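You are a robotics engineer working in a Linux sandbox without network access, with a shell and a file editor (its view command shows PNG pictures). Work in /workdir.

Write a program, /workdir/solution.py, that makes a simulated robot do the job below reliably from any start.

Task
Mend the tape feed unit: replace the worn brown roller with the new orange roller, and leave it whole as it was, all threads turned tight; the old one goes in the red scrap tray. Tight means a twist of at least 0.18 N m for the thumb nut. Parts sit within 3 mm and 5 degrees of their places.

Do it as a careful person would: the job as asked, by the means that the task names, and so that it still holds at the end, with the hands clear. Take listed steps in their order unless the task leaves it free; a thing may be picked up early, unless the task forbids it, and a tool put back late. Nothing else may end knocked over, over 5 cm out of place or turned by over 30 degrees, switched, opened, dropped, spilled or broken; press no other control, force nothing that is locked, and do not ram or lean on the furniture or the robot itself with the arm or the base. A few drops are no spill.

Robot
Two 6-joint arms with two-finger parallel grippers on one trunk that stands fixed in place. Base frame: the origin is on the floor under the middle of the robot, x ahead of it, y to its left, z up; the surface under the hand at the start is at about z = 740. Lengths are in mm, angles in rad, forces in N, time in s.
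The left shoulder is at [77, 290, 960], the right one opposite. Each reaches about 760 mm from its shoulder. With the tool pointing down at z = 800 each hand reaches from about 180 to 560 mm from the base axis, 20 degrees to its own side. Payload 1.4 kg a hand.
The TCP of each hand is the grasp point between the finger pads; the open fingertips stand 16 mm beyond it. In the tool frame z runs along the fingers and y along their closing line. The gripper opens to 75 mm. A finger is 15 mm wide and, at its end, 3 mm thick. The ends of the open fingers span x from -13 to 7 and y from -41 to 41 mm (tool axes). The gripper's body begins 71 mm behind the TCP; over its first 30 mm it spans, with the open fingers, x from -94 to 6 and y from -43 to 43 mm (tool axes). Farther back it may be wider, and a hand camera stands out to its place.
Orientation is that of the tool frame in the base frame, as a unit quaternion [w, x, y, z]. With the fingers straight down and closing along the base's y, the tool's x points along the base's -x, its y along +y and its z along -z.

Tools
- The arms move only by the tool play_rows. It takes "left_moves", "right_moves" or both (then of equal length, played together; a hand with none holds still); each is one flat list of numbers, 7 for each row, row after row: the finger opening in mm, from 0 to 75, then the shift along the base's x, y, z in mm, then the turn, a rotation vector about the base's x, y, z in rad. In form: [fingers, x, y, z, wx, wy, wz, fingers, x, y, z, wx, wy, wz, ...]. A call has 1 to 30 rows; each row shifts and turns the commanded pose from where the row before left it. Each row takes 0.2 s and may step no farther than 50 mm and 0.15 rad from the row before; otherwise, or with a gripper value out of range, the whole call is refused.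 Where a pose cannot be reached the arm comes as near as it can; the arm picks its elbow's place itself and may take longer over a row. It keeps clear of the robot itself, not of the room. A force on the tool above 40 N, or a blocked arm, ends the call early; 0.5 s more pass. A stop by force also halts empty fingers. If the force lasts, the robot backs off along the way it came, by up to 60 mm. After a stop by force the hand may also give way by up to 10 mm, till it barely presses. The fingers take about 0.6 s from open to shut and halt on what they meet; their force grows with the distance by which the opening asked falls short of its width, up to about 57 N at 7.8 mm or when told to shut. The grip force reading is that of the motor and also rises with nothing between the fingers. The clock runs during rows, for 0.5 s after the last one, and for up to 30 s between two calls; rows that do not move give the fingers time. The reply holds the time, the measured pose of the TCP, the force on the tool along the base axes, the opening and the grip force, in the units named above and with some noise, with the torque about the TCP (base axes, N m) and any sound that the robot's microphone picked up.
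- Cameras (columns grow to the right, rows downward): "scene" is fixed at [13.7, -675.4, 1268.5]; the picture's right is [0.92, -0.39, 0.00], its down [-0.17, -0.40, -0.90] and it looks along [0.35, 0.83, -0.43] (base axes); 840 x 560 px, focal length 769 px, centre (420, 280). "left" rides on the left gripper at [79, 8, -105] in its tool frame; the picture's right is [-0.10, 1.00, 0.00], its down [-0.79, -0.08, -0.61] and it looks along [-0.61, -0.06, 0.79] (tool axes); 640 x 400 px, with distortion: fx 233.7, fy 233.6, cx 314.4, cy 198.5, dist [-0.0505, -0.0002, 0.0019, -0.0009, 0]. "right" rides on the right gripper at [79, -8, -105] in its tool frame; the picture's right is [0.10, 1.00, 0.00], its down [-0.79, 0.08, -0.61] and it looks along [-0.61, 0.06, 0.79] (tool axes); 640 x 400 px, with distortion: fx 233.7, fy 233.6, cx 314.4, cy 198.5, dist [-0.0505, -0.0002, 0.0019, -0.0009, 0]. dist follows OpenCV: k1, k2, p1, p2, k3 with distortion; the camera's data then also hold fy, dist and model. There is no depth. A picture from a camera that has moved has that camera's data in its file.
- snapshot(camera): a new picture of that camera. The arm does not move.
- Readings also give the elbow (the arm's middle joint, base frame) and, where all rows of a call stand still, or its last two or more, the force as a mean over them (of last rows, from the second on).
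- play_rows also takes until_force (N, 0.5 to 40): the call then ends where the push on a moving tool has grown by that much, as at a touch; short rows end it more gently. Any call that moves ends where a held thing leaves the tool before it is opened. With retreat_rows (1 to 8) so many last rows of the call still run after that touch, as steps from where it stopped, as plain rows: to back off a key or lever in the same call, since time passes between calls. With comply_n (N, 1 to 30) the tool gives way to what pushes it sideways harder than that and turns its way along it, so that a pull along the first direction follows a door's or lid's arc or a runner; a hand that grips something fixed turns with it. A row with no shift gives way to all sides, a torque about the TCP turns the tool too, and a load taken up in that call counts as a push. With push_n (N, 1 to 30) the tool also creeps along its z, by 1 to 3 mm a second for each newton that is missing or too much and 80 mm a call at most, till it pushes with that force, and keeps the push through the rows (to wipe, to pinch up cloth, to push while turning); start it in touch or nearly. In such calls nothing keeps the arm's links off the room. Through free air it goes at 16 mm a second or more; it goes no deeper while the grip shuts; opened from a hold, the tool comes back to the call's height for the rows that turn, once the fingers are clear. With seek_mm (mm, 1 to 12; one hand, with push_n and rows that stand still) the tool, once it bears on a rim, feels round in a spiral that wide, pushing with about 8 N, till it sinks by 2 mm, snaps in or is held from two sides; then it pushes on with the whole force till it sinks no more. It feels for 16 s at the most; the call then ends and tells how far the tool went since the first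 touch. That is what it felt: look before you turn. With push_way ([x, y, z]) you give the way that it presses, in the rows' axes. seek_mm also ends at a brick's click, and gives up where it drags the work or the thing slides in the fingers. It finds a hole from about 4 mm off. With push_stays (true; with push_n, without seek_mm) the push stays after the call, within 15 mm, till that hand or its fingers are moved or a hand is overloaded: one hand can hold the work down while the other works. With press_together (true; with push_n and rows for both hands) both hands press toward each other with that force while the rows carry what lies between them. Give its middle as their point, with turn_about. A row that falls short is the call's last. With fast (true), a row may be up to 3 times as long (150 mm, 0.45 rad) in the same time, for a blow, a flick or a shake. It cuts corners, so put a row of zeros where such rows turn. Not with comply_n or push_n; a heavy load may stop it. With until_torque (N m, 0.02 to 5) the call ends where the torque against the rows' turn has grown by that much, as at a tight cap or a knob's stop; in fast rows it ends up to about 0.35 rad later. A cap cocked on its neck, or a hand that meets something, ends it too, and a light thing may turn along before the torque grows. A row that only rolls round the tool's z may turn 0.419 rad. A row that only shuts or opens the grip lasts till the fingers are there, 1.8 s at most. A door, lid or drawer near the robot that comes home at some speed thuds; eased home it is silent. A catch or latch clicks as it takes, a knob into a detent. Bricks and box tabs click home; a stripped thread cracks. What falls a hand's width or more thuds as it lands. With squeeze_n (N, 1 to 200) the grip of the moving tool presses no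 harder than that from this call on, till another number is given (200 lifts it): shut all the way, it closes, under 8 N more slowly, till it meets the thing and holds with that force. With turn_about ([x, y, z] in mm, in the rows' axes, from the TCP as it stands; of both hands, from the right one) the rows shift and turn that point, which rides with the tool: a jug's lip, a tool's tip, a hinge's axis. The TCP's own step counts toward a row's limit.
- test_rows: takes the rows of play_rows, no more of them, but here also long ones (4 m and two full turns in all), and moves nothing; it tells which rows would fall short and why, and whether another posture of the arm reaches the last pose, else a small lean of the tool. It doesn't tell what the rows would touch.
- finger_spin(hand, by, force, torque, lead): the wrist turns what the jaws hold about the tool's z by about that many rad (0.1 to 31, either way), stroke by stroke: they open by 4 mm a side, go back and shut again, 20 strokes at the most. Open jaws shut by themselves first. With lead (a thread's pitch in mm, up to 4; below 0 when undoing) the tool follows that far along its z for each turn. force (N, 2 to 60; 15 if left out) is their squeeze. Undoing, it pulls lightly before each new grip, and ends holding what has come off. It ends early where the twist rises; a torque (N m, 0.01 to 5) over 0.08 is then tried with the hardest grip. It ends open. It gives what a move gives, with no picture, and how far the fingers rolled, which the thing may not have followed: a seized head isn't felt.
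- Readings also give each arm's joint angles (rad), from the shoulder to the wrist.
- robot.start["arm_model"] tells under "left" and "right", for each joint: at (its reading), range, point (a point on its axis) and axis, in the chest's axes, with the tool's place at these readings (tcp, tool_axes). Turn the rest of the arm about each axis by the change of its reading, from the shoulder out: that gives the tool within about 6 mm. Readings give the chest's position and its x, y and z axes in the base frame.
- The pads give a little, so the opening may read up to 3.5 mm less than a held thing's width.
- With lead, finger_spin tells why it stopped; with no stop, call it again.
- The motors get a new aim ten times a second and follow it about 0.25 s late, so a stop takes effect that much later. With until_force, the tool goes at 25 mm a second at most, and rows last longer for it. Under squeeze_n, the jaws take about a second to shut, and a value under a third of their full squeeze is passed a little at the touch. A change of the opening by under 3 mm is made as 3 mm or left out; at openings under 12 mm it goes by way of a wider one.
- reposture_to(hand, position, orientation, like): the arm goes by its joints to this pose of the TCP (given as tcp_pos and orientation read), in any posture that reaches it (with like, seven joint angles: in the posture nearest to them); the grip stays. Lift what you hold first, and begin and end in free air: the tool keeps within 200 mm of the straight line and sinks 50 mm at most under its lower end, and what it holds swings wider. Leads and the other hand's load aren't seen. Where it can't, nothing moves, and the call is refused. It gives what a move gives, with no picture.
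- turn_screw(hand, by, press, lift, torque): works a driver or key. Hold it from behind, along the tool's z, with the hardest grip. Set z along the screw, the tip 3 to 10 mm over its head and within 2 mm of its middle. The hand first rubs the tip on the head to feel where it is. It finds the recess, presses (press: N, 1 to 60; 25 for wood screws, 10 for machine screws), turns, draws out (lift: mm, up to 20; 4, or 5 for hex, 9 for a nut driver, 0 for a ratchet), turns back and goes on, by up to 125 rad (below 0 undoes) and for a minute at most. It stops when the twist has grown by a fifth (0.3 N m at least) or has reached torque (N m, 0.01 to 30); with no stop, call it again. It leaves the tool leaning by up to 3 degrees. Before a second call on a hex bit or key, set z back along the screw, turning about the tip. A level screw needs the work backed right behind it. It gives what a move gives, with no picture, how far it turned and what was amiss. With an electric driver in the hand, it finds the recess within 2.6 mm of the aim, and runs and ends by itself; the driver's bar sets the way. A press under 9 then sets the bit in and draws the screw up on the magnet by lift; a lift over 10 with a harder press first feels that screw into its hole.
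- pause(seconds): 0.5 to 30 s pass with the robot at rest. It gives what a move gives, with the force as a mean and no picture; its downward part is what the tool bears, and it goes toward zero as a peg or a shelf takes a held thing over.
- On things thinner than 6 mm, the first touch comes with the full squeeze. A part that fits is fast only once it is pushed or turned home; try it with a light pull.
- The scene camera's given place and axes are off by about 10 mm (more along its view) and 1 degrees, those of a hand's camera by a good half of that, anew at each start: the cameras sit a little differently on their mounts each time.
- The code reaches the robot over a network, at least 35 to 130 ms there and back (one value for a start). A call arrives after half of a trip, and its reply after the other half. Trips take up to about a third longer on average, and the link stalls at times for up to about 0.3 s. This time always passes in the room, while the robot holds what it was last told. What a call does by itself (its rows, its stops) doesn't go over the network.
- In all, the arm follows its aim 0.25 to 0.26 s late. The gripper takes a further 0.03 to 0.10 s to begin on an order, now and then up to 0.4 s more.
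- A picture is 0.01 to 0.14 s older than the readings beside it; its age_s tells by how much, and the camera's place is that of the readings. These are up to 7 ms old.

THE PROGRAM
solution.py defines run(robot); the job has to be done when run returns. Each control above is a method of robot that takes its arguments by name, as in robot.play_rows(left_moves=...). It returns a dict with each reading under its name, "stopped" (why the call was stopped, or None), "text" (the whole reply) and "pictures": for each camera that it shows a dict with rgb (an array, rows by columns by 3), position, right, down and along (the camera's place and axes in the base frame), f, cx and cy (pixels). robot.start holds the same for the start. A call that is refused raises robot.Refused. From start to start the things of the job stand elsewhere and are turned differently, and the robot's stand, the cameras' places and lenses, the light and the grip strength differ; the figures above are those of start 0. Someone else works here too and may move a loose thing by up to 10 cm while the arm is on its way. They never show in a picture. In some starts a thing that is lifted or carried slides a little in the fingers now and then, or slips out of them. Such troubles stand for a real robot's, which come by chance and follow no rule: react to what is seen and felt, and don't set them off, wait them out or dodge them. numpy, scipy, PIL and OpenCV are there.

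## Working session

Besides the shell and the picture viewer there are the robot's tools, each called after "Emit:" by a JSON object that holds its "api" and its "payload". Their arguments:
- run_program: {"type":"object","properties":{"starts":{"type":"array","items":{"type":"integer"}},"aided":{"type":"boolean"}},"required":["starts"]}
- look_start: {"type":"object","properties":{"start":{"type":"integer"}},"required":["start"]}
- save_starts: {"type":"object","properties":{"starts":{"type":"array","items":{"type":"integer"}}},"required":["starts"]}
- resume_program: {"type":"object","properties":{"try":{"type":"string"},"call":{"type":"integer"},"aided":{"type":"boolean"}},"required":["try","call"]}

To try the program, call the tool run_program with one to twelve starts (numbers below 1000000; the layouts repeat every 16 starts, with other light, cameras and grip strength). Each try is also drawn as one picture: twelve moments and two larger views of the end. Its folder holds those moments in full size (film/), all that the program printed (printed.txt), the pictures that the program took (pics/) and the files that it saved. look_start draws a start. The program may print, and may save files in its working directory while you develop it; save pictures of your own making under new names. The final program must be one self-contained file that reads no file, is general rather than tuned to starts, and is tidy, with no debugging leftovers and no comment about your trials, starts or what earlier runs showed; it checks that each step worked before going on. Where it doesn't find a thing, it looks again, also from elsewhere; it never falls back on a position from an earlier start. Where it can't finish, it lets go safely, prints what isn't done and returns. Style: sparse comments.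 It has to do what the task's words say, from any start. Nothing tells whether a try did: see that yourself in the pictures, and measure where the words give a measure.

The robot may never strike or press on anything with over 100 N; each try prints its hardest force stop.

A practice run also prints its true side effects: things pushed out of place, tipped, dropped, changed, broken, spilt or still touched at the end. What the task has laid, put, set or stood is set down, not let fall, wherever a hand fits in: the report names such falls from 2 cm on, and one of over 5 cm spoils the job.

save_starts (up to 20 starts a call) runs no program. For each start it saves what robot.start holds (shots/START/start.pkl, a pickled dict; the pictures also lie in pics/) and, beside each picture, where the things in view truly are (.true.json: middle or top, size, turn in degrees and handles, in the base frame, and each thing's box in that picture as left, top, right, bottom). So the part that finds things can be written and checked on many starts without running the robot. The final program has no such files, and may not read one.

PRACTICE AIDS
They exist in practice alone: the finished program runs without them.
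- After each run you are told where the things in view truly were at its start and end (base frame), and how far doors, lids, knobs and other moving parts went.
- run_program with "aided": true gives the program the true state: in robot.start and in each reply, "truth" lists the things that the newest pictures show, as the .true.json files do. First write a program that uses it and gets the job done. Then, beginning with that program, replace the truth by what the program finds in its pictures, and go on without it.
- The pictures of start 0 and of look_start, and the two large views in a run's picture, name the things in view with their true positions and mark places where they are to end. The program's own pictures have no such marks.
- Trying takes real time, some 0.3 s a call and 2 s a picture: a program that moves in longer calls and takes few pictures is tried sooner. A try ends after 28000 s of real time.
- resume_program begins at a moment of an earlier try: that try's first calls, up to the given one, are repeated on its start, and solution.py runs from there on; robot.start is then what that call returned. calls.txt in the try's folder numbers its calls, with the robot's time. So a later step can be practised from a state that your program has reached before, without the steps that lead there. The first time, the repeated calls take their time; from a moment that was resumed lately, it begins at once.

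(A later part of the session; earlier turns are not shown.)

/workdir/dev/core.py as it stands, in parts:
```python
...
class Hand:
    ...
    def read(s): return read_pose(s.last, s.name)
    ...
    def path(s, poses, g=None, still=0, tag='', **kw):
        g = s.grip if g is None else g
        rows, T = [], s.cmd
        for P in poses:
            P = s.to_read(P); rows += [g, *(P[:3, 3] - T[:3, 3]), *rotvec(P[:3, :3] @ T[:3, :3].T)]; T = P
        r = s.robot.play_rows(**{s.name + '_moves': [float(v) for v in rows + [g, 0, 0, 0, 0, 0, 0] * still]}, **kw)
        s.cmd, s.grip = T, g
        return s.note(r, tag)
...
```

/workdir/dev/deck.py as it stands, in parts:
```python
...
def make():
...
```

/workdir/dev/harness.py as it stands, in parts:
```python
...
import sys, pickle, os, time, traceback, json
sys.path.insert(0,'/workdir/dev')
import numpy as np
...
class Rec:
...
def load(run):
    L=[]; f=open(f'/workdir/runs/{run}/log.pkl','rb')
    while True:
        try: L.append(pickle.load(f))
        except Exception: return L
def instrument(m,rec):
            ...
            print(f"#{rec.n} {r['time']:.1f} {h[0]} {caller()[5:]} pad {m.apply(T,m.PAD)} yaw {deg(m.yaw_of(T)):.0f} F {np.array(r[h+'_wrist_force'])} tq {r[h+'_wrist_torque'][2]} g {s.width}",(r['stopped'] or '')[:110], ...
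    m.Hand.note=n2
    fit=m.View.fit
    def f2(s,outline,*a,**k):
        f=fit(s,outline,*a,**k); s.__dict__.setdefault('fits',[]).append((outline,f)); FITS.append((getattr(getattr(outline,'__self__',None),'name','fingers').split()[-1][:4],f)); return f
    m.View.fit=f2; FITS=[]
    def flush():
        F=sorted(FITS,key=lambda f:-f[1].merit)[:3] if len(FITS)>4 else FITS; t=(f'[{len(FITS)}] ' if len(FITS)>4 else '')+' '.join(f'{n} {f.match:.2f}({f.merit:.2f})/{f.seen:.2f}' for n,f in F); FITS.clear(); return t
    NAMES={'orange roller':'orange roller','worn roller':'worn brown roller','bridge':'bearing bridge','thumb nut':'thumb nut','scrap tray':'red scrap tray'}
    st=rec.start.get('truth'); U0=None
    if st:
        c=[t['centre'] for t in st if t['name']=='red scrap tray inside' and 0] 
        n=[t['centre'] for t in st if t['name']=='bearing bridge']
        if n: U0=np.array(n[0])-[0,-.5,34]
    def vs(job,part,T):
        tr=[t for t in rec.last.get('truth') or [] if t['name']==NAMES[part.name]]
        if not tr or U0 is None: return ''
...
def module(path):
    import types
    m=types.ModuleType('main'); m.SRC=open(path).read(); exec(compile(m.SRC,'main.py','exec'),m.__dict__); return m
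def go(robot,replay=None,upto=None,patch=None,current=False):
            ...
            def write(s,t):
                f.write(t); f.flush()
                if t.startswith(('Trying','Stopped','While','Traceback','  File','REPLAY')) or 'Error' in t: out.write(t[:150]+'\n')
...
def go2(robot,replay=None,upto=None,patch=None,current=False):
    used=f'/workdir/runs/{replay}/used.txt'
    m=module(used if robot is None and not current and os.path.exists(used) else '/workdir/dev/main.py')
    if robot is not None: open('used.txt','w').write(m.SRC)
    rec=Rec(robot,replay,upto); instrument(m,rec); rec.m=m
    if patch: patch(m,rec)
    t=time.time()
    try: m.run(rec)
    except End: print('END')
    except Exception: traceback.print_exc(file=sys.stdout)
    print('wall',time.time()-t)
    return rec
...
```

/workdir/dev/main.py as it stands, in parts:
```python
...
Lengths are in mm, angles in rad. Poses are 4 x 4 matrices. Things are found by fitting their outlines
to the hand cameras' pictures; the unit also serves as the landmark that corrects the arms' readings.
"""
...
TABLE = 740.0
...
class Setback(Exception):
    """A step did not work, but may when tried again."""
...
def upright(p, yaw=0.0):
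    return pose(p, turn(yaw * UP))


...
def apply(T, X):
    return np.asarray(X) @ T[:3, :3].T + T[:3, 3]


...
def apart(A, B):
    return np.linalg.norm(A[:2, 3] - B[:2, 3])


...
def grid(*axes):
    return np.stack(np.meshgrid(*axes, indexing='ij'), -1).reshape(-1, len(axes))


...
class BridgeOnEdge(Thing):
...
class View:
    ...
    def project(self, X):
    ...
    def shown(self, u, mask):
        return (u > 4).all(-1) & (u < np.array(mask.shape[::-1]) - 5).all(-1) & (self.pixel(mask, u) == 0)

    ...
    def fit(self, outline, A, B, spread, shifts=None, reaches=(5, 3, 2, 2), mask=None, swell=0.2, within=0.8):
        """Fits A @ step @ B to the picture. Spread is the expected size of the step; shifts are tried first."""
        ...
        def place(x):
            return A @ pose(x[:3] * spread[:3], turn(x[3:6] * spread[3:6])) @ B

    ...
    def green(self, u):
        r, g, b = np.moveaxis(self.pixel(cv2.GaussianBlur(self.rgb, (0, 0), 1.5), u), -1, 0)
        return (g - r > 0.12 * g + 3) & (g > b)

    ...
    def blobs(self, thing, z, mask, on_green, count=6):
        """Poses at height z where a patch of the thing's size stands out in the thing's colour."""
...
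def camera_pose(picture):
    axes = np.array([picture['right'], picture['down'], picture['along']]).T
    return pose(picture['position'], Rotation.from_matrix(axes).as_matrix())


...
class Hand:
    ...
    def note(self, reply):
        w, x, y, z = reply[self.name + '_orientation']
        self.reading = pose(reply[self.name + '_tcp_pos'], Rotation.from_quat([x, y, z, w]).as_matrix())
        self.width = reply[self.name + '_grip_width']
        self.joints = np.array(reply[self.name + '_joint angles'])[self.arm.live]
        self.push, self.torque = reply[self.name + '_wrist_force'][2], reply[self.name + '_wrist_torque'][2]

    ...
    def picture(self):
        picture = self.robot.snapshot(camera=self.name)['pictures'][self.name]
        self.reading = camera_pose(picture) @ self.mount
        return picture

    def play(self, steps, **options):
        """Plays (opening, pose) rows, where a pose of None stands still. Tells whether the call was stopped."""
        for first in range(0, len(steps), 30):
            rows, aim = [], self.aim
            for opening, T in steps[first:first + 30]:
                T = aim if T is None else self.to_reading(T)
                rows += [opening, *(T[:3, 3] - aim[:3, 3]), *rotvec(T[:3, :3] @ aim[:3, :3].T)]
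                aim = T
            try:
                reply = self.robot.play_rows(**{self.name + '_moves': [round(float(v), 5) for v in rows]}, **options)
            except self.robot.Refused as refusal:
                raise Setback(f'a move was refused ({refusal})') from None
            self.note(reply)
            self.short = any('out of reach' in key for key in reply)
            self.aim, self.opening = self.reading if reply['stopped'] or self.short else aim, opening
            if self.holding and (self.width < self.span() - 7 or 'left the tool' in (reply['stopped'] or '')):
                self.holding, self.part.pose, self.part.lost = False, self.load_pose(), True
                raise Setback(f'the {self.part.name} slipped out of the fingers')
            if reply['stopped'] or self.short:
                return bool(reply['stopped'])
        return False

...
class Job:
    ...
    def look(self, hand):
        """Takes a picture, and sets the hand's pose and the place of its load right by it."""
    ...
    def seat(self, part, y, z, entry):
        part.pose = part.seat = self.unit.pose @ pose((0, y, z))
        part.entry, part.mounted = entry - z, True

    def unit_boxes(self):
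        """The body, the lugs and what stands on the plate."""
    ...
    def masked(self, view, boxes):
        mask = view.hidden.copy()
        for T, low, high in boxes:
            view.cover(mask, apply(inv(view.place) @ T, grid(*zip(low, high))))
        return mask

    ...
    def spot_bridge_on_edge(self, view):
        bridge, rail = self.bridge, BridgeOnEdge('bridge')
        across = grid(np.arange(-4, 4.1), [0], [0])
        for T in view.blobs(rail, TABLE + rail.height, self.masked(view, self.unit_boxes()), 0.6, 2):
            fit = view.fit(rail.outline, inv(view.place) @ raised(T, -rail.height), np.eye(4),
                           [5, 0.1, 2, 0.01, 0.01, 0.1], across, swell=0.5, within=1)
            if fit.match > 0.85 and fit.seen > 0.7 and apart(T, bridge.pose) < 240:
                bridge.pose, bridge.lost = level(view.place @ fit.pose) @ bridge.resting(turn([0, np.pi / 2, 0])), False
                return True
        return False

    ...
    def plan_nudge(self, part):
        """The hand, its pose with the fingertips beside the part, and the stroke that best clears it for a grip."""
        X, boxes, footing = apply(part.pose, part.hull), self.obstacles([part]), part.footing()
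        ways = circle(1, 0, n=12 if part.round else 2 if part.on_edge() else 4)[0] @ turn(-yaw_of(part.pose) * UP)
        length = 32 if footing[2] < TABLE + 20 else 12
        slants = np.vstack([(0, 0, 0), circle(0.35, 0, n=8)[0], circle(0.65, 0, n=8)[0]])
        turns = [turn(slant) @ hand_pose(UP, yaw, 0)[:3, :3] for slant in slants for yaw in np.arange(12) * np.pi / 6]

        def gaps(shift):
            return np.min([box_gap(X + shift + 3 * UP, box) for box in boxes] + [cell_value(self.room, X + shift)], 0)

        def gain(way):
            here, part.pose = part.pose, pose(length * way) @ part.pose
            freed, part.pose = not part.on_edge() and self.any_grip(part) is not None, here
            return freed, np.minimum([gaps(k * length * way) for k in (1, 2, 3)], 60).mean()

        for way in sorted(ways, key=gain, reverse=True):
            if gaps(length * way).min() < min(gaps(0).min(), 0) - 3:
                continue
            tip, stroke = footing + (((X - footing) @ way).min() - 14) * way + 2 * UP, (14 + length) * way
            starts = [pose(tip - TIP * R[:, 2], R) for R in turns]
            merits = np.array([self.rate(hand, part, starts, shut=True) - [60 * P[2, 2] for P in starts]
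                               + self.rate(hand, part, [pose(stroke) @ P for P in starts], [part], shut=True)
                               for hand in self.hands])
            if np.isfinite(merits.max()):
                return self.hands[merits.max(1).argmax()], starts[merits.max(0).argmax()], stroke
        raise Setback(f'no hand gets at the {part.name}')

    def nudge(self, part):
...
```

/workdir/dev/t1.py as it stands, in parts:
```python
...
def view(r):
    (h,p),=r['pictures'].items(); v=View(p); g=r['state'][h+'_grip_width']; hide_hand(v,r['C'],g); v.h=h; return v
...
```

```bash
cd /workdir && python - <<'E'
s=open('dev/main.py').read()
def rep(a,b):
    global s
    assert s.count(a)==1,a; s=s.replace(a,b)
rep("""        bridge, rail = self.bridge, BridgeOnEdge('bridge')
        across = grid(np.arange(-4, 4.1), [0], [0])
        for T in view.blobs(rail, TABLE + rail.height, self.masked(view, self.unit_boxes()), 0.6, 2):
""","""        \"\"\"A white strip with green on both sides, unlike the leaflet's edge.\"\"\"
        bridge, rail, mask = self.bridge, BridgeOnEdge('bridge'), self.masked(view, self.unit_boxes())
        across, flanks = grid(np.arange(-4, 4.1), [0], [0]), grid([-32, 32], np.arange(-50, 51, 10), [rail.height])
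        for T in view.blobs(rail, TABLE + rail.height, mask, 0.6, 2):
""")
rep("""            if fit.match > 0.85 and fit.seen > 0.7 and apart(T, bridge.pose) < 240:
""","""            u = view.project(apply(fit.pose, flanks)).reshape(2, -1, 2)
            not_green = (view.shown(u, mask) & ~view.green(u)).mean(1).max()
            if fit.match > 0.85 and fit.seen > 0.7 and not_green < 0.35 and apart(T, bridge.pose) < 240:
""")
rep("""        raise Setback(f'no hand gets at the {part.name}')
""","""        part.lost = True
        raise Setback(f'no hand gets at the {part.name}')
""")
open('dev/main.py','w').write(s)
E
cat > dev/t89.py <<'E'
import sys; sys.path.insert(0,'/workdir/dev')
import harness, numpy as np
src=open('/workdir/dev/main.py').read().replace("            if fit.match > 0.85 and fit.seen > 0.7 and not_green","            print('   ',round(fit.match,2),round(fit.seen,2),'not green',round(not_green,2),(view.place@fit.pose)[:2,3])\n            if fit.match > 0.85 and fit.seen > 0.7 and not_green")
open('/tmp/m.py','w').write(src); m=harness.module('/tmp/m.py')
def test(run,unit,idx):
    L=harness.load(run)
    class R: start=harness.load('072_start344')[0][2]
    j=m.Job(R); j.unit.pose=m.upright((*unit,m.PLATE)); j.seat(j.bridge,0,30,47); j.seat(j.worn,m.AXLE,0,37); j.bridge.mounted=False
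    for i,(n,k,r) in enumerate(L):
        if n=='play_rows':
            for h in j.hands: h.note(r)
        if n=='snapshot' and (i in idx or j.hands[k['camera']=='right'].tool is None):
            h=j.hands[k['camera']=='right']; p=r['pictures'][h.name]
            h.picture=lambda: (setattr(h,'reading',m.camera_pose(p)@h.mount),p)[1]
            v=j.look(h)
            if v is None or i not in idx: continue
            j.bridge.pose=j.unit.pose
            print(run,i,v.sighted,[(t['centre'],t['tilt']) for t in r.get('truth') or [] if t['name']=='bearing bridge']); print('   ->',j.spot_bridge_on_edge(v))
test('072_start344',(417,-87),[191,193,205])
test('040_start69',(367,-87),[3,5,7,9,11,13,16,18,24,34,36,38,44,46])
E
python dev/t89.py 2>&1 | cut -c1-150
```

```text
072_start344 191 True [([438.0, -91.0, 809.0], 32)]
    1.0 1.0 not green 1.0 [649.4  75.8]
    1.0 1.0 not green 1.0 [656.2  81.7]
   -> False
072_start344 193 True [([438.0, -91.0, 809.0], 32)]
    0.0 0.0 not green 0.0 [ 195.6 -234.2]
    0.0 0.0 not green 0.0 [ 198.7 -226.9]
   -> False
072_start344 205 True [([447.0, -107.0, 784.0], 0)]
    0.92 0.72 not green 0.36 [534.8 -75.4]
    0.0 0.0 not green 0.0 [ 194.2 -251.1]
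   -> False
040_start69 3 False [([291.0, 35.0, 753.0], 90)]
    1.0 0.48 not green 0.0 [253.6  18.6]
    1.0 0.52 not green 0.0 [258.2  23.9]
   -> False
040_start69 5 False [([291.0, 35.0, 753.0], 90)]
    1.0 0.46 not green 0.0 [278.6  48.9]
    1.0 0.52 not green 0.0 [283.3  54.2]
   -> False
040_start69 7 False [([291.0, 35.0, 753.0], 90)]
    1.0 0.54 not green 0.0 [258.5  26.2]
    1.0 0.48 not green 0.0 [253.8  20.9]
   -> False
040_start69 9 True [([291.0, 35.0, 753.0], 90)]
    1.0 1.0 not green 0.0 [290.3  34.7]
   -> True
040_start69 11 True [([291.0, 35.0, 753.0], 90)]
    1.0 0.46 not green 0.27 [246.1 -16.1]
    1.0 0.42 not green 0.18 [242.4 -20.5]
   -> False
040_start69 13 True [([291.0, 35.0, 753.0], 90)]
    1.0 0.72 not green 0.0 [288.3  31.9]
   -> True
040_start69 16 True [([291.0, 35.0, 753.0], 90)]
    0.0 0.0 not green 1.0 [ 656.4 -376.1]
    0.0 0.0 not green 1.0 [ 651.5 -371. ]
   -> False
040_start69 18 True [([291.0, 35.0, 753.0], 90)]
    0.74 1.0 not green 0.18 [ 156.1 -233.9]
    0.72 1.0 not green 0.09 [ 161.9 -227.1]
   -> False
040_start69 24 False [([291.0, 35.0, 753.0], 90)]
    1.0 1.0 not green 0.0 [295.4  57.1]
   -> True
040_start69 34 False [([291.0, 35.0, 753.0], 90)]
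    0.64 0.5 not green 0.55 [142.8 -77.7]
    0.71 0.48 not green 0.55 [146.6 -71.8]
   -> False
040_start69 36 True [([291.0, 35.0, 753.0], 90)]
    0.48 1.0 not green 1.0 [ 643.  -370.9]
    0.42 1.0 not green 1.0 [ 633.7 -364.8]
   -> False
040_start69 38 True [([291.0, 35.0, 753.0], 90)]
    0.52 1.0 not green 0.64 [ 130.2 -235.7]
    0.52 1.0 not green 0.36 [ 159.3 -199.5]
   -> False
040_start69 44 True [([291.0, 35.0, 753.0], 90)]
    0.0 0.0 not green 1.0 [ 651.5 -368.5]
    0.0 0.0 not green 1.0 [ 656.5 -373.5]
   -> False
040_start69 46 True [([291.0, 35.0, 753.0], 90)]
    0.58 1.0 not green 0.18 [ 166.7 -219.4]
    0.46 1.0 not green 1.0 [ 658.7 -376.3]
   -> False
```

```bash
cd /workdir && python - <<'E'
s=open('dev/main.py').read()
def rep(a,b):
    global s
    assert s.count(a)==1,a; s=s.replace(a,b)
rep("""            not_green = (view.shown(u, mask) & ~view.green(u)).mean(1).max()
            if fit.match > 0.85 and fit.seen > 0.7 and not_green < 0.35 and""","""            shown = view.shown(u, mask)
            not_green = ((shown & ~view.green(u)).sum(1) / (shown.sum(1) + 1)).max()
            if fit.match > 0.85 and fit.seen > 0.7 and not_green < 0.4 and""")
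open('dev/main.py','w').write(s)
E
python dev/t89.py 2>&1 | cut -c1-150 | grep -A3 " 205 \| 9 \| 13 \| 24 " | grep -v "^--" | head -16; sed -n 202,206p runs/072_start344/calls.txt
cat > solution.py <<'E'
import sys; sys.path.insert(0,'/workdir/dev')
import harness, drops
def run(robot): harness.go(robot,replay='072_start344',upto=204,patch=drops.make({'thumb nut':.5,'bridge':.4,'orange roller':.5,'worn roller':.4},4))
E
```

```text
072_start344 205 True [([447.0, -107.0, 784.0], 0)]
    0.92 0.72 not green 0.8 [534.8 -75.4]
    0.0 0.0 not green 0.0 [ 194.2 -251.1]
   -> False
040_start69 9 True [([291.0, 35.0, 753.0], 90)]
    1.0 1.0 not green 0.0 [290.3  34.7]
   -> True
040_start69 11 True [([291.0, 35.0, 753.0], 90)]
040_start69 13 True [([291.0, 35.0, 753.0], 90)]
    1.0 0.72 not green 0.0 [288.3  31.9]
   -> True
040_start69 16 True [([291.0, 35.0, 753.0], 90)]
040_start69 24 False [([291.0, 35.0, 753.0], 90)]
    1.0 1.0 not green 0.0 [295.4  57.1]
   -> True
040_start69 34 False [([291.0, 35.0, 753.0], 90)]
202 314.1 s play_rows
203 316.0 s play_rows
204 317.4 s play_rows
205 317.5 s snapshot
206 319.8 s play_rows
```

Emit:
{"api": "resume_program", "payload": {"try": "072_start344", "call": 204, "aided": true}}

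```text
start 344: the program ran to its end; ended at 716 s after 245 calls; force stops 0; side effects: feed worn was dropped, not set down; picture: runs/073_start344/film.png
truly, at the start (base frame, mm): blue pinch roller middle [417.0, -103.0, 794.0], turned -90.0 degrees; orange roller middle [366.0, -224.0, 751.0], turned 106.0 degrees; bearing bridge middle [417.0, -87.0, 814.0], turned -90.0 degrees; thumb nut middle [417.0, -25.0, 826.0], turned -90.0 degrees; thumb nut middle [417.0, -149.0, 826.0], turned -90.0 degrees; worn brown roller middle [417.0, -70.0, 791.0], turned -90.0 degrees; red scrap tray inside top [467.0, 213.0, 744.0], turned -87.0 degrees; red scrap tray middle [467.0, 213.0, 757.0], turned -87.0 degrees; leaflet middle [657.0, -206.0, 873.0], turned -82.0 degrees
truly, at the end (base frame, mm): blue pinch roller middle [417.0, -103.0, 794.0], turned -91.0 degrees; orange roller middle [417.0, -70.0, 791.0], turned -89.0 degrees; bearing bridge middle [417.0, -87.0, 814.0], turned -90.0 degrees; thumb nut middle [417.0, -25.0, 826.0], turned 2.0 degrees; thumb nut middle [417.0, -149.0, 826.0], turned 0.0 degrees; worn brown roller middle [471.0, 220.0, 755.0], turned -44.0 degrees; red scrap tray inside top [467.0, 214.0, 744.0], turned -87.0 degrees; red scrap tray middle [467.0, 214.0, 757.0], turned -87.0 degrees; leaflet middle [657.0, -206.0, 873.0], turned -82.0 degrees
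Trying FORCED DROP of thumb nut at [-25. 132.  74.] #85
Trying again: the thumb nut slipped out of the fingers.
Trying FORCED DROP of worn roller at [ 21. 144.  74.] #120
Trying again: the worn roller slipped out of the fingers.
Trying FORCED DROP of worn roller at [ 51. 303.  74.] #135
Trying again: the worn roller slipped out of the fingers.
Trying FORCED DROP of bridge at [ 2. -1. 74.] #186
Trying again: the bridge slipped out of the fingers.
```

```bash
cd /workdir && awk 'length>120{print FILENAME": "FNR}' dev/main.py; python -m pyflakes dev/main.py 2>&1 | head; grep -n "#" dev/main.py | cut -c1-150; grep -n "open(\|truth\|import " dev/main.py; cp dev/main.py dev/main_074.py; cp dev/main.py solution.py; ls runs | sed 's/.*start//' | sort -n | uniq | tail -3
```

```text
python3.13: No module named pyflakes
42:# Geometry
152:# Outlines: for an eye in the thing's frame, a list of (colour layer, points, directions)
211:# Things
372:    aims = (-1.3, -3, 0, -4.5, -2, 1.5)  # against the white bridge it looks smaller, hence farther, than it is
387:# Vision
540:        fair &= np.linalg.norm(middle[:, :2] - near[:2, 3], axis=1) < 240  # the leaflet shows a bridge too
579:# The robot
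821:# The job
840:    # Seeing
906:        yaw = yaw if abs(yaw) > 0.12 else 0.0  # a smaller turn is within the error of the readings
1118:    # Planning
1145:            merit -= 30 * np.maximum(9 - gaps[:, far].min(1), 0)  # the hand's place is less sure far from the pads
1160:        if not (part.round or seated or hand.holding):  # the bridge is to go back the same way round
1186:        hollow = self.unit.pose, (-62, -50, -45), (62, 50, 0)  # no finger could follow a small part under the plate
1232:    # Picking and placing
1425:    # The steps
1449:            end = low if stroke == 0 and lift > 4 else high  # it may already be loose
6:from itertools import permutations, product
8:import cv2
9:import numpy as np
10:from scipy.ndimage import distance_transform_edt, gaussian_filter1d
11:from scipy.spatial.transform import Rotation
357
358
359
```

Emit:
{"api": "run_program", "payload": {"starts": [360,361,362,363,364,365,366,367,368,369,370,371]}}

```text
start 360: the program ran to its end; ended at 547 s after 345 calls; force stops 0; side effects: none; picture: runs/074_start360/film.png
truly, at the start (base frame, mm): blue pinch roller middle [417.0, -103.0, 794.0], turned -90.0 degrees; orange roller middle [366.0, -224.0, 751.0], turned 106.0 degrees; bearing bridge middle [417.0, -87.0, 814.0], turned -90.0 degrees; thumb nut middle [417.0, -25.0, 826.0], turned -90.0 degrees; thumb nut middle [417.0, -149.0, 826.0], turned -90.0 degrees; worn brown roller middle [417.0, -70.0, 791.0], turned -90.0 degrees; red scrap tray inside top [467.0, 213.0, 744.0], turned -87.0 degrees; red scrap tray middle [467.0, 213.0, 757.0], turned -87.0 degrees; leaflet middle [657.0, -206.0, 873.0], turned -82.0 degrees
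truly, at the end (base frame, mm): blue pinch roller middle [417.0, -103.0, 794.0], turned -90.0 degrees; orange roller middle [417.0, -70.0, 791.0], turned -89.0 degrees; bearing bridge middle [417.0, -87.0, 814.0], turned -90.0 degrees; thumb nut middle [417.0, -25.0, 826.0], turned -64.0 degrees; thumb nut middle [417.0, -149.0, 826.0], turned -16.0 degrees; worn brown roller middle [474.0, 213.0, 755.0], turned -89.0 degrees; red scrap tray inside top [473.0, 213.0, 744.0], turned -87.0 degrees; red scrap tray middle [473.0, 213.0, 757.0], turned -87.0 degrees; leaflet middle [657.0, -206.0, 873.0], turned -82.0 degrees
Done: find the unit, the new roller and the tray.
Done: take the first thumb nut off.
Done: take the second thumb nut off.
Done: take the bridge off.
Done: tell which roller is the worn one.
Done: put the worn roller in the scrap tray.
Done: put the orange roller on.
Done: put the bridge back.
Trying again: the thumb nut does not show from close by.
Done: screw the first thumb nut tight.
Done: screw the second thumb nut tight.

start 361: the program ran to its end; ended at 670 s after 421 calls; force stops 0; side effects: none; picture: runs/074_start361/film.png
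truly, at the start (base frame, mm): blue pinch roller middle [367.0, -53.0, 794.0], turned -90.0 degrees; orange roller middle [274.0, -220.0, 751.0], turned 95.0 degrees; bearing bridge middle [367.0, -37.0, 814.0], turned -90.0 degrees; thumb nut middle [367.0, 25.0, 826.0], turned -90.0 degrees; thumb nut middle [367.0, -99.0, 826.0], turned -90.0 degrees; worn brown roller middle [367.0, -20.0, 791.0], turned -90.0 degrees; red scrap tray inside top [417.0, 263.0, 744.0], turned -87.0 degrees; red scrap tray middle [417.0, 263.0, 757.0], turned -87.0 degrees; leaflet middle [642.0, -138.0, 873.0], turned -83.0 degrees
truly, at the end (base frame, mm): blue pinch roller middle [367.0, -53.0, 794.0], turned -90.0 degrees; orange roller middle [367.0, -20.0, 791.0], turned 81.0 degrees; bearing bridge middle [367.0, -37.0, 814.0], turned -90.0 degrees; thumb nut middle [367.0, 25.0, 826.0], turned -54.0 degrees; thumb nut middle [367.0, -99.0, 826.0], turned -87.0 degrees; worn brown roller middle [417.0, 264.0, 755.0], turned -97.0 degrees; red scrap tray inside top [417.0, 263.0, 744.0], turned -87.0 degrees; red scrap tray middle [417.0, 263.0, 757.0], turned -87.0 degrees; leaflet middle [642.0, -138.0, 873.0], turned -83.0 degrees
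Done: find the unit, the new roller and the tray.
Done: take the first thumb nut off.
Trying again: the thumb nut slipped out of the fingers.
Done: take the second thumb nut off.
Done: take the bridge off.
Done: tell which roller is the worn one.
Done: put the worn roller in the scrap tray.
Trying again: the orange roller slipped out of the fingers.
Done: put the orange roller on.
Trying again: the bridge slipped out of the fingers.
Done: put the bridge back.
Trying again: the thumb nut has slid in the fingers.
Done: screw the first thumb nut tight.
Done: screw the second thumb nut tight.

start 362: the program ran to its end; ended at 554 s after 329 calls; force stops 0; side effects: none; picture: runs/074_start362/film.png
truly, at the start (base frame, mm): blue pinch roller middle [417.0, -53.0, 794.0], turned -90.0 degrees; orange roller middle [362.0, -219.0, 751.0], turned -71.0 degrees; bearing bridge middle [417.0, -37.0, 814.0], turned -90.0 degrees; thumb nut middle [417.0, 25.0, 826.0], turned -90.0 degrees; thumb nut middle [417.0, -99.0, 826.0], turned -90.0 degrees; worn brown roller middle [417.0, -20.0, 791.0], turned -90.0 degrees; red scrap tray inside top [467.0, 263.0, 744.0], turned -87.0 degrees; red scrap tray middle [467.0, 263.0, 757.0], turned -87.0 degrees; leaflet middle [616.0, -80.0, 873.0], turned -93.0 degrees
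truly, at the end (base frame, mm): blue pinch roller middle [417.0, -53.0, 794.0], turned -90.0 degrees; orange roller middle [417.0, -20.0, 791.0], turned 18.0 degrees; bearing bridge middle [417.0, -37.0, 814.0], turned -90.0 degrees; thumb nut middle [417.0, 25.0, 826.0], turned -88.0 degrees; thumb nut middle [417.0, -99.0, 826.0], turned -47.0 degrees; worn brown roller middle [468.0, 268.0, 755.0], turned -90.0 degrees; red scrap tray inside top [467.0, 263.0, 744.0], turned -87.0 degrees; red scrap tray middle [467.0, 263.0, 757.0], turned -87.0 degrees
Done: find the unit, the new roller and the tray.
Done: take the first thumb nut off.
Done: take the second thumb nut off.
Done: take the bridge off.
Done: tell which roller is the worn one.
Done: put the worn roller in the scrap tray.
Done: put the orange roller on.
Done: put the bridge back.
Done: screw the first thumb nut tight.
Done: screw the second thumb nut tight.

start 363: the program ran to its end; ended at 531 s after 325 calls; force stops 0; side effects: none; picture: runs/074_start363/film.png
truly, at the start (base frame, mm): blue pinch roller middle [367.0, -53.0, 794.0], turned -90.0 degrees; orange roller middle [290.0, -173.0, 751.0], turned 109.0 degrees; bearing bridge middle [367.0, -37.0, 814.0], turned -90.0 degrees; thumb nut middle [367.0, 25.0, 826.0], turned -90.0 degrees; thumb nut middle [367.0, -99.0, 826.0], turned -90.0 degrees; worn brown roller middle [367.0, -20.0, 791.0], turned -90.0 degrees; red scrap tray inside top [417.0, 263.0, 744.0], turned -87.0 degrees; leaflet middle [542.0, -140.0, 873.0], turned -96.0 degrees; red scrap tray middle [417.0, 263.0, 757.0], turned -87.0 degrees
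truly, at the end (base frame, mm): blue pinch roller middle [367.0, -53.0, 794.0], turned -90.0 degrees; orange roller middle [367.0, -20.0, 791.0], turned 137.0 degrees; bearing bridge middle [367.0, -37.0, 814.0], turned -90.0 degrees; thumb nut middle [367.0, 25.0, 826.0], turned -89.0 degrees; thumb nut middle [367.0, -99.0, 826.0], turned -2.0 degrees; worn brown roller middle [414.0, 261.0, 755.0], turned -90.0 degrees; red scrap tray inside top [417.0, 263.0, 744.0], turned -87.0 degrees; red scrap tray middle [417.0, 263.0, 757.0], turned -87.0 degrees; leaflet middle [542.0, -140.0, 873.0], turned -96.0 degrees
Done: find the unit, the new roller and the tray.
Done: take the first thumb nut off.
Done: take the second thumb nut off.
Done: take the bridge off.
Done: tell which roller is the worn one.
Done: put the worn roller in the scrap tray.
Done: put the orange roller on.
Done: put the bridge back.
Done: screw the first thumb nut tight.
Done: screw the second thumb nut tight.

start 364: the program ran to its end; ended at 591 s after 348 calls; force stops 0; side effects: none; picture: runs/074_start364/film.png
truly, at the start (base frame, mm): blue pinch roller middle [467.0, -153.0, 794.0], turned -90.0 degrees; orange roller middle [453.0, -289.0, 751.0], turned 117.0 degrees; bearing bridge middle [467.0, -137.0, 814.0], turned -90.0 degrees; thumb nut middle [467.0, -75.0, 826.0], turned -90.0 degrees; thumb nut middle [467.0, -199.0, 826.0], turned -90.0 degrees; worn brown roller middle [467.0, -120.0, 791.0], turned -90.0 degrees; red scrap tray inside top [517.0, 163.0, 744.0], turned -87.0 degrees; leaflet middle [641.0, -170.0, 873.0], turned -84.0 degrees; red scrap tray middle [517.0, 163.0, 757.0], turned -87.0 degrees
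truly, at the end (base frame, mm): blue pinch roller middle [467.0, -153.0, 794.0], turned -90.0 degrees; orange roller middle [467.0, -120.0, 791.0], turned -92.0 degrees; bearing bridge middle [467.0, -137.0, 814.0], turned -90.0 degrees; thumb nut middle [467.0, -75.0, 826.0], turned -5.0 degrees; thumb nut middle [467.0, -199.0, 826.0], turned 4.0 degrees; worn brown roller middle [517.0, 163.0, 755.0], turned -90.0 degrees; red scrap tray inside top [517.0, 163.0, 744.0], turned -87.0 degrees; red scrap tray middle [517.0, 163.0, 757.0], turned -87.0 degrees; leaflet middle [641.0, -170.0, 873.0], turned -84.0 degrees
Done: find the unit, the new roller and the tray.
Done: take the first thumb nut off.
Done: take the second thumb nut off.
Trying again: the bridge slipped out of the fingers.
Done: take the bridge off.
Done: tell which roller is the worn one.
Done: put the worn roller in the scrap tray.
Done: put the orange roller on.
Done: put the bridge back.
Done: screw the first thumb nut tight.
Done: screw the second thumb nut tight.

start 365: the program ran to its end; ended at 572 s after 361 calls; force stops 0; side effects: none; picture: runs/074_start365/film.png
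truly, at the start (base frame, mm): blue pinch roller middle [467.0, -103.0, 794.0], turned -90.0 degrees; orange roller middle [427.0, -425.0, 751.0], turned -115.0 degrees; bearing bridge middle [467.0, -87.0, 814.0], turned -90.0 degrees; thumb nut middle [467.0, -25.0, 826.0], turned -90.0 degrees; thumb nut middle [467.0, -149.0, 826.0], turned -90.0 degrees; worn brown roller middle [467.0, -70.0, 791.0], turned -90.0 degrees; red scrap tray inside top [517.0, 213.0, 744.0], turned -87.0 degrees; red scrap tray middle [517.0, 213.0, 757.0], turned -87.0 degrees
truly, at the end (base frame, mm): blue pinch roller middle [467.0, -103.0, 794.0], turned -90.0 degrees; orange roller middle [467.0, -70.0, 791.0], turned -26.0 degrees; bearing bridge middle [467.0, -87.0, 814.0], turned -90.0 degrees; thumb nut middle [467.0, -25.0, 826.0], turned -43.0 degrees; thumb nut middle [467.0, -149.0, 826.0], turned -14.0 degrees; worn brown roller middle [515.0, 209.0, 755.0], turned -89.0 degrees; red scrap tray inside top [517.0, 213.0, 744.0], turned -87.0 degrees; red scrap tray middle [517.0, 213.0, 757.0], turned -87.0 degrees
Done: find the unit, the new roller and the tray.
Done: take the first thumb nut off.
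Done: take the second thumb nut off.
Done: take the bridge off.
Done: tell which roller is the worn one.
Done: put the worn roller in the scrap tray.
Done: put the orange roller on.
Done: put the bridge back.
Done: screw the first thumb nut tight.
Done: screw the second thumb nut tight.

start 366: the program ran to its end; ended at 586 s after 364 calls; force stops 0; side effects: none; picture: runs/074_start366/film.png
truly, at the start (base frame, mm): blue pinch roller middle [467.0, -3.0, 794.0], turned -90.0 degrees; orange roller middle [331.0, -33.0, 751.0], turned 159.0 degrees; bearing bridge middle [467.0, 13.0, 814.0], turned -90.0 degrees; thumb nut middle [467.0, 75.0, 826.0], turned -90.0 degrees; thumb nut middle [467.0, -49.0, 826.0], turned -90.0 degrees; worn brown roller middle [467.0, 30.0, 791.0], turned -90.0 degrees; red scrap tray inside top [517.0, 313.0, 744.0], turned -87.0 degrees; red scrap tray middle [517.0, 313.0, 757.0], turned -87.0 degrees; leaflet middle [680.0, -123.0, 873.0], turned -79.0 degrees
truly, at the end (base frame, mm): blue pinch roller middle [467.0, -3.0, 794.0], turned -90.0 degrees; orange roller middle [467.0, 30.0, 791.0], turned 40.0 degrees; bearing bridge middle [467.0, 14.0, 814.0], turned -90.0 degrees; thumb nut middle [467.0, 75.0, 826.0], turned -13.0 degrees; thumb nut middle [467.0, -49.0, 826.0], turned -95.0 degrees; worn brown roller middle [523.0, 321.0, 755.0], turned -74.0 degrees; red scrap tray inside top [523.0, 315.0, 744.0], turned -87.0 degrees; red scrap tray middle [523.0, 315.0, 757.0], turned -87.0 degrees
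Done: find the unit, the new roller and the tray.
Done: take the first thumb nut off.
Done: take the second thumb nut off.
Done: take the bridge off.
Done: tell which roller is the worn one.
Done: put the worn roller in the scrap tray.
Done: put the orange roller on.
Done: put the bridge back.
Done: screw the first thumb nut tight.
Done: screw the second thumb nut tight.

start 367: the program ran to its end; ended at 351 s after 224 calls; force stops 0; side effects: none; picture: runs/074_start367/film.png
truly, at the start (base frame, mm): blue pinch roller middle [367.0, 47.0, 794.0], turned -90.0 degrees; orange roller middle [215.0, 18.0, 751.0], turned -36.0 degrees; bearing bridge middle [367.0, 63.0, 814.0], turned -90.0 degrees; thumb nut middle [367.0, 125.0, 826.0], turned -90.0 degrees; thumb nut middle [367.0, 1.0, 826.0], turned -90.0 degrees; worn brown roller middle [367.0, 80.0, 791.0], turned -90.0 degrees; red scrap tray inside top [417.0, 363.0, 744.0], turned -87.0 degrees; red scrap tray middle [417.0, 363.0, 757.0], turned -87.0 degrees
truly, at the end (base frame, mm): blue pinch roller middle [367.0, 47.0, 794.0], turned -90.0 degrees; orange roller middle [367.0, 80.0, 791.0], turned -20.0 degrees; bearing bridge middle [182.0, 64.0, 744.0], turned -108.0 degrees; thumb nut middle [340.0, 206.0, 748.0], turned -64.0 degrees; thumb nut middle [338.0, -89.0, 748.0], turned 158.0 degrees; worn brown roller middle [413.0, 377.0, 755.0], turned -74.0 degrees; red scrap tray inside top [417.0, 363.0, 744.0], turned -87.0 degrees; red scrap tray middle [417.0, 363.0, 757.0], turned -87.0 degrees
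Done: find the unit, the new roller and the tray.
Done: take the first thumb nut off.
Done: take the second thumb nut off.
Done: take the bridge off.
Done: tell which roller is the worn one.
Done: put the worn roller in the scrap tray.
Done: put the orange roller on.
Trying again: the bridge slipped out of the fingers.
Trying again: no hand gets at the bridge.
Trying again: no hand gets at the bridge.
Trying again: no hand gets at the bridge.
Trying again: no hand gets at the bridge.
Trying again: no hand gets at the bridge.
Trying again: no hand gets at the bridge.
Trying again: no hand gets at the bridge.
Stopped, because too many setbacks. Not done: put the bridge back; screw the first thumb nut tight; screw the second thumb nut tight.

start 368: the program ran to its end; ended at 743 s after 453 calls; force stops 1, the hardest at 44 N; side effects: none; picture: runs/074_start368/film.png
truly, at the start (base frame, mm): blue pinch roller middle [367.0, -53.0, 794.0], turned -90.0 degrees; orange roller middle [273.0, 4.0, 751.0], turned 21.0 degrees; bearing bridge middle [367.0, -37.0, 814.0], turned -90.0 degrees; thumb nut middle [367.0, 25.0, 826.0], turned -90.0 degrees; thumb nut middle [367.0, -99.0, 826.0], turned -90.0 degrees; worn brown roller middle [367.0, -20.0, 791.0], turned -90.0 degrees; red scrap tray inside top [417.0, 263.0, 744.0], turned -87.0 degrees; red scrap tray middle [417.0, 263.0, 757.0], turned -87.0 degrees; leaflet middle [566.0, -110.0, 873.0], turned -94.0 degrees
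truly, at the end (base frame, mm): blue pinch roller middle [367.0, -53.0, 794.0], turned -90.0 degrees; orange roller middle [367.0, -20.0, 791.0], turned 79.0 degrees; bearing bridge middle [367.0, -37.0, 814.0], turned -90.0 degrees; thumb nut middle [367.0, 25.0, 826.0], turned -38.0 degrees; thumb nut middle [367.0, -99.0, 826.0], turned 99.0 degrees; worn brown roller middle [415.0, 265.0, 755.0], turned -90.0 degrees; red scrap tray inside top [417.0, 263.0, 744.0], turned -87.0 degrees; red scrap tray middle [417.0, 263.0, 757.0], turned -87.0 degrees; leaflet middle [566.0, -110.0, 873.0], turned -94.0 degrees
Done: find the unit, the new roller and the tray.
Done: take the first thumb nut off.
Trying again: the thumb nut slipped out of the fingers.
Done: take the second thumb nut off.
Done: take the bridge off.
Done: tell which roller is the worn one.
Done: put the worn roller in the scrap tray.
Done: put the orange roller on.
Done: put the bridge back.
Done: screw the first thumb nut tight.
Trying again: the thumb nut cannot be picked.
Done: screw the second thumb nut tight.

start 369: the program ran to its end; ended at 563 s after 347 calls; force stops 0; side effects: none; picture: runs/074_start369/film.png
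truly, at the start (base frame, mm): blue pinch roller middle [467.0, -3.0, 794.0], turned -90.0 degrees; orange roller middle [363.0, -53.0, 751.0], turned -35.0 degrees; bearing bridge middle [467.0, 13.0, 814.0], turned -90.0 degrees; thumb nut middle [467.0, 75.0, 826.0], turned -90.0 degrees; thumb nut middle [467.0, -49.0, 826.0], turned -90.0 degrees; worn brown roller middle [467.0, 30.0, 791.0], turned -90.0 degrees; red scrap tray inside top [517.0, 313.0, 744.0], turned -87.0 degrees; red scrap tray middle [517.0, 313.0, 757.0], turned -87.0 degrees; leaflet middle [709.0, 57.0, 873.0], turned -89.0 degrees
truly, at the end (base frame, mm): blue pinch roller middle [467.0, -3.0, 794.0], turned -90.0 degrees; orange roller middle [467.0, 30.0, 791.0], turned -124.0 degrees; bearing bridge middle [467.0, 13.0, 814.0], turned -90.0 degrees; thumb nut middle [467.0, 75.0, 826.0], turned -15.0 degrees; thumb nut middle [467.0, -49.0, 826.0], turned -27.0 degrees; worn brown roller middle [514.0, 314.0, 755.0], turned -79.0 degrees; red scrap tray inside top [517.0, 313.0, 744.0], turned -87.0 degrees; red scrap tray middle [517.0, 313.0, 757.0], turned -87.0 degrees
Done: find the unit, the new roller and the tray.
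Done: take the first thumb nut off.
Done: take the second thumb nut off.
Done: take the bridge off.
Done: tell which roller is the worn one.
Done: put the worn roller in the scrap tray.
Done: put the orange roller on.
Done: put the bridge back.
Done: screw the first thumb nut tight.
Done: screw the second thumb nut tight.

start 370: the program ran to its end; ended at 576 s after 358 calls; force stops 0; side effects: none; picture: runs/074_start370/film.png
truly, at the start (base frame, mm): blue pinch roller middle [367.0, 47.0, 794.0], turned -90.0 degrees; orange roller middle [226.0, 15.0, 751.0], turned 153.0 degrees; bearing bridge middle [367.0, 63.0, 814.0], turned -90.0 degrees; thumb nut middle [367.0, 125.0, 826.0], turned -90.0 degrees; thumb nut middle [367.0, 1.0, 826.0], turned -90.0 degrees; worn brown roller middle [367.0, 80.0, 791.0], turned -90.0 degrees; red scrap tray inside top [417.0, 363.0, 744.0], turned -87.0 degrees; red scrap tray middle [417.0, 363.0, 757.0], turned -87.0 degrees; leaflet middle [660.0, -12.0, 873.0], turned -86.0 degrees
truly, at the end (base frame, mm): blue pinch roller middle [367.0, 47.0, 794.0], turned -90.0 degrees; orange roller middle [367.0, 80.0, 791.0], turned -164.0 degrees; bearing bridge middle [367.0, 63.0, 814.0], turned -90.0 degrees; thumb nut middle [367.0, 125.0, 826.0], turned 77.0 degrees; thumb nut middle [367.0, 1.0, 826.0], turned -17.0 degrees; worn brown roller middle [420.0, 369.0, 755.0], turned -75.0 degrees; red scrap tray inside top [417.0, 363.0, 744.0], turned -87.0 degrees; red scrap tray middle [417.0, 363.0, 757.0], turned -87.0 degrees
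Done: find the unit, the new roller and the tray.
Done: take the first thumb nut off.
Done: take the second thumb nut off.
Done: take the bridge off.
Done: tell which roller is the worn one.
Done: put the worn roller in the scrap tray.
Done: put the orange roller on.
Done: put the bridge back.
Done: screw the first thumb nut tight.
Done: screw the second thumb nut tight.

start 371: the program ran to its end; ended at 203 s after 88 calls; force stops 0; side effects: none; picture: runs/074_start371/film.png
truly, at the start (base frame, mm): blue pinch roller middle [367.0, -103.0, 794.0], turned -90.0 degrees; orange roller middle [237.0, -138.0, 751.0], turned 128.0 degrees; bearing bridge middle [367.0, -87.0, 814.0], turned -90.0 degrees; thumb nut middle [367.0, -25.0, 826.0], turned -90.0 degrees; thumb nut middle [367.0, -149.0, 826.0], turned -90.0 degrees; worn brown roller middle [367.0, -70.0, 791.0], turned -90.0 degrees; red scrap tray inside top [417.0, 213.0, 744.0], turned -87.0 degrees; red scrap tray middle [417.0, 213.0, 757.0], turned -87.0 degrees; leaflet middle [648.0, -213.0, 873.0], turned -97.0 degrees
truly, at the end (base frame, mm): blue pinch roller middle [367.0, -103.0, 794.0], turned -90.0 degrees; orange roller middle [237.0, -138.0, 751.0], turned 128.0 degrees; bearing bridge middle [367.0, -87.0, 814.0], turned -90.0 degrees; thumb nut middle [367.0, -25.0, 826.0], turned -90.0 degrees; worn brown roller middle [367.0, -70.0, 791.0], turned -90.0 degrees; red scrap tray inside top [417.0, 213.0, 744.0], turned -87.0 degrees; red scrap tray middle [417.0, 213.0, 757.0], turned -87.0 degrees; leaflet middle [648.0, -213.0, 873.0], turned -97.0 degrees
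Done: find the unit, the new roller and the tray.
Trying again: the thumb nut slipped out of the fingers.
Stopped, because the thumb nut is nowhere to be seen. Not done: take the first thumb nut off; take the second thumb nut off; take the bridge off; tell which roller is the worn one; put the worn roller in the scrap tray; put the orange roller on; put the bridge back; screw the first thumb nut tight; screw the second thumb nut tight.
```

View /workdir/runs/074_start371/film.png

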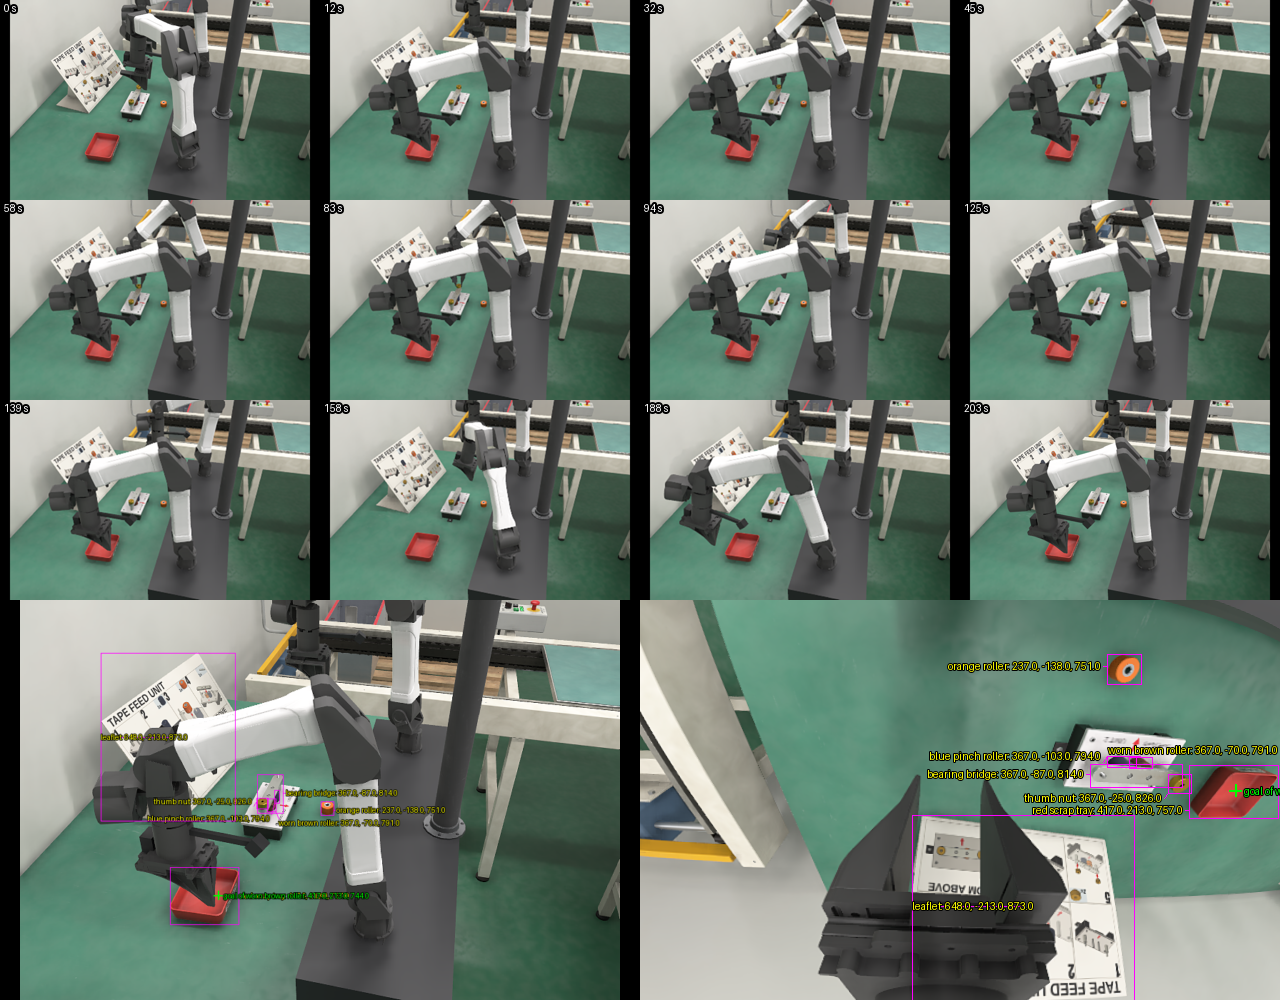

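```bash
cd /workdir && sed -n 34,50p runs/074_start371/calls.txt | tr '\n' ';'; python - <<'E'
import cv2,glob,numpy as np,json
F=[f for f in sorted(glob.glob('runs/074_start371/pics/*.png')) if '000_' not in f]; print([(f.split('/')[-1][:5],np.round(json.load(open(f[:-3]+'json'))['position']).astype(int).tolist()) for f in F])
E
```

```text
34 79.0 s play_rows;35 83.0 s play_rows;36 85.6 s play_rows;37 87.5 s play_rows;38 88.3 s play_rows;39 92.8 s play_rows;40 93.7 s play_rows;41 94.5 s play_rows;42 94.5 s snapshot;43 96.7 s play_rows;44 96.7 s snapshot;45 101.7 s play_rows;46 101.7 s snapshot;47 106.7 s play_rows;48 106.8 s snapshot;49 111.3 s play_rows;50 111.3 s snapshot;[('002_r', [228, -138, 1084]), ('005_r', [217, -383, 1086]), ('007_l', [232, 138, 1086]), ('010_l', [232, 405, 1095]), ('012_r', [354, -41, 957]), ('014_r', [349, -42, 941]), ('056_r', [247, -229, 956]), ('058_r', [244, -210, 1007]), ('061_r', [405, -310, 1012]), ('063_r', [185, -82, 1005]), ('066_r', [181, -345, 1007]), ('068_r', [434, -308, 1009]), ('071_r', [417, -93, 1005]), ('073_r', [228, -135, 1078]), ('076_r', [277, -70, 1063]), ('078_r', [224, -386, 1087]), ('081_r', [158, -210, 1084]), ('083_r', [371, -252, 1060]), ('086_r', [313, -386, 1057]), ('088_r', [257, -79, 1054]), ('092_l', [194, -50, 1019]), ('094_l', [246, 159, 1091]), ('097_l', [286, 90, 1067]), ('099_l', [235, 408, 1092]), ('102_l', [169, 228, 1094]), ('104_l', [387, 263, 1061]), ('107_l', [322, 409, 1064]), ('109_l', [279, 100, 1065]), ('111_l', [449, 330, 969])]
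```

```bash
cd /workdir && python - <<'E'
import cv2,glob,numpy as np
N=['056_r','058_r','061_r','063_r','066_r','068_r','071_r','083_r','086_r']
I=[cv2.putText(cv2.imread(glob.glob(f'runs/074_start371/pics/{n}*.png')[0]),n,(5,20),0,.7,(0,0,255),2) for n in N]
cv2.imwrite('dev/m371.png',np.vstack([np.hstack(I[i:i+3]) for i in range(0,9,3)]))
E
```

```text
(no output)
```

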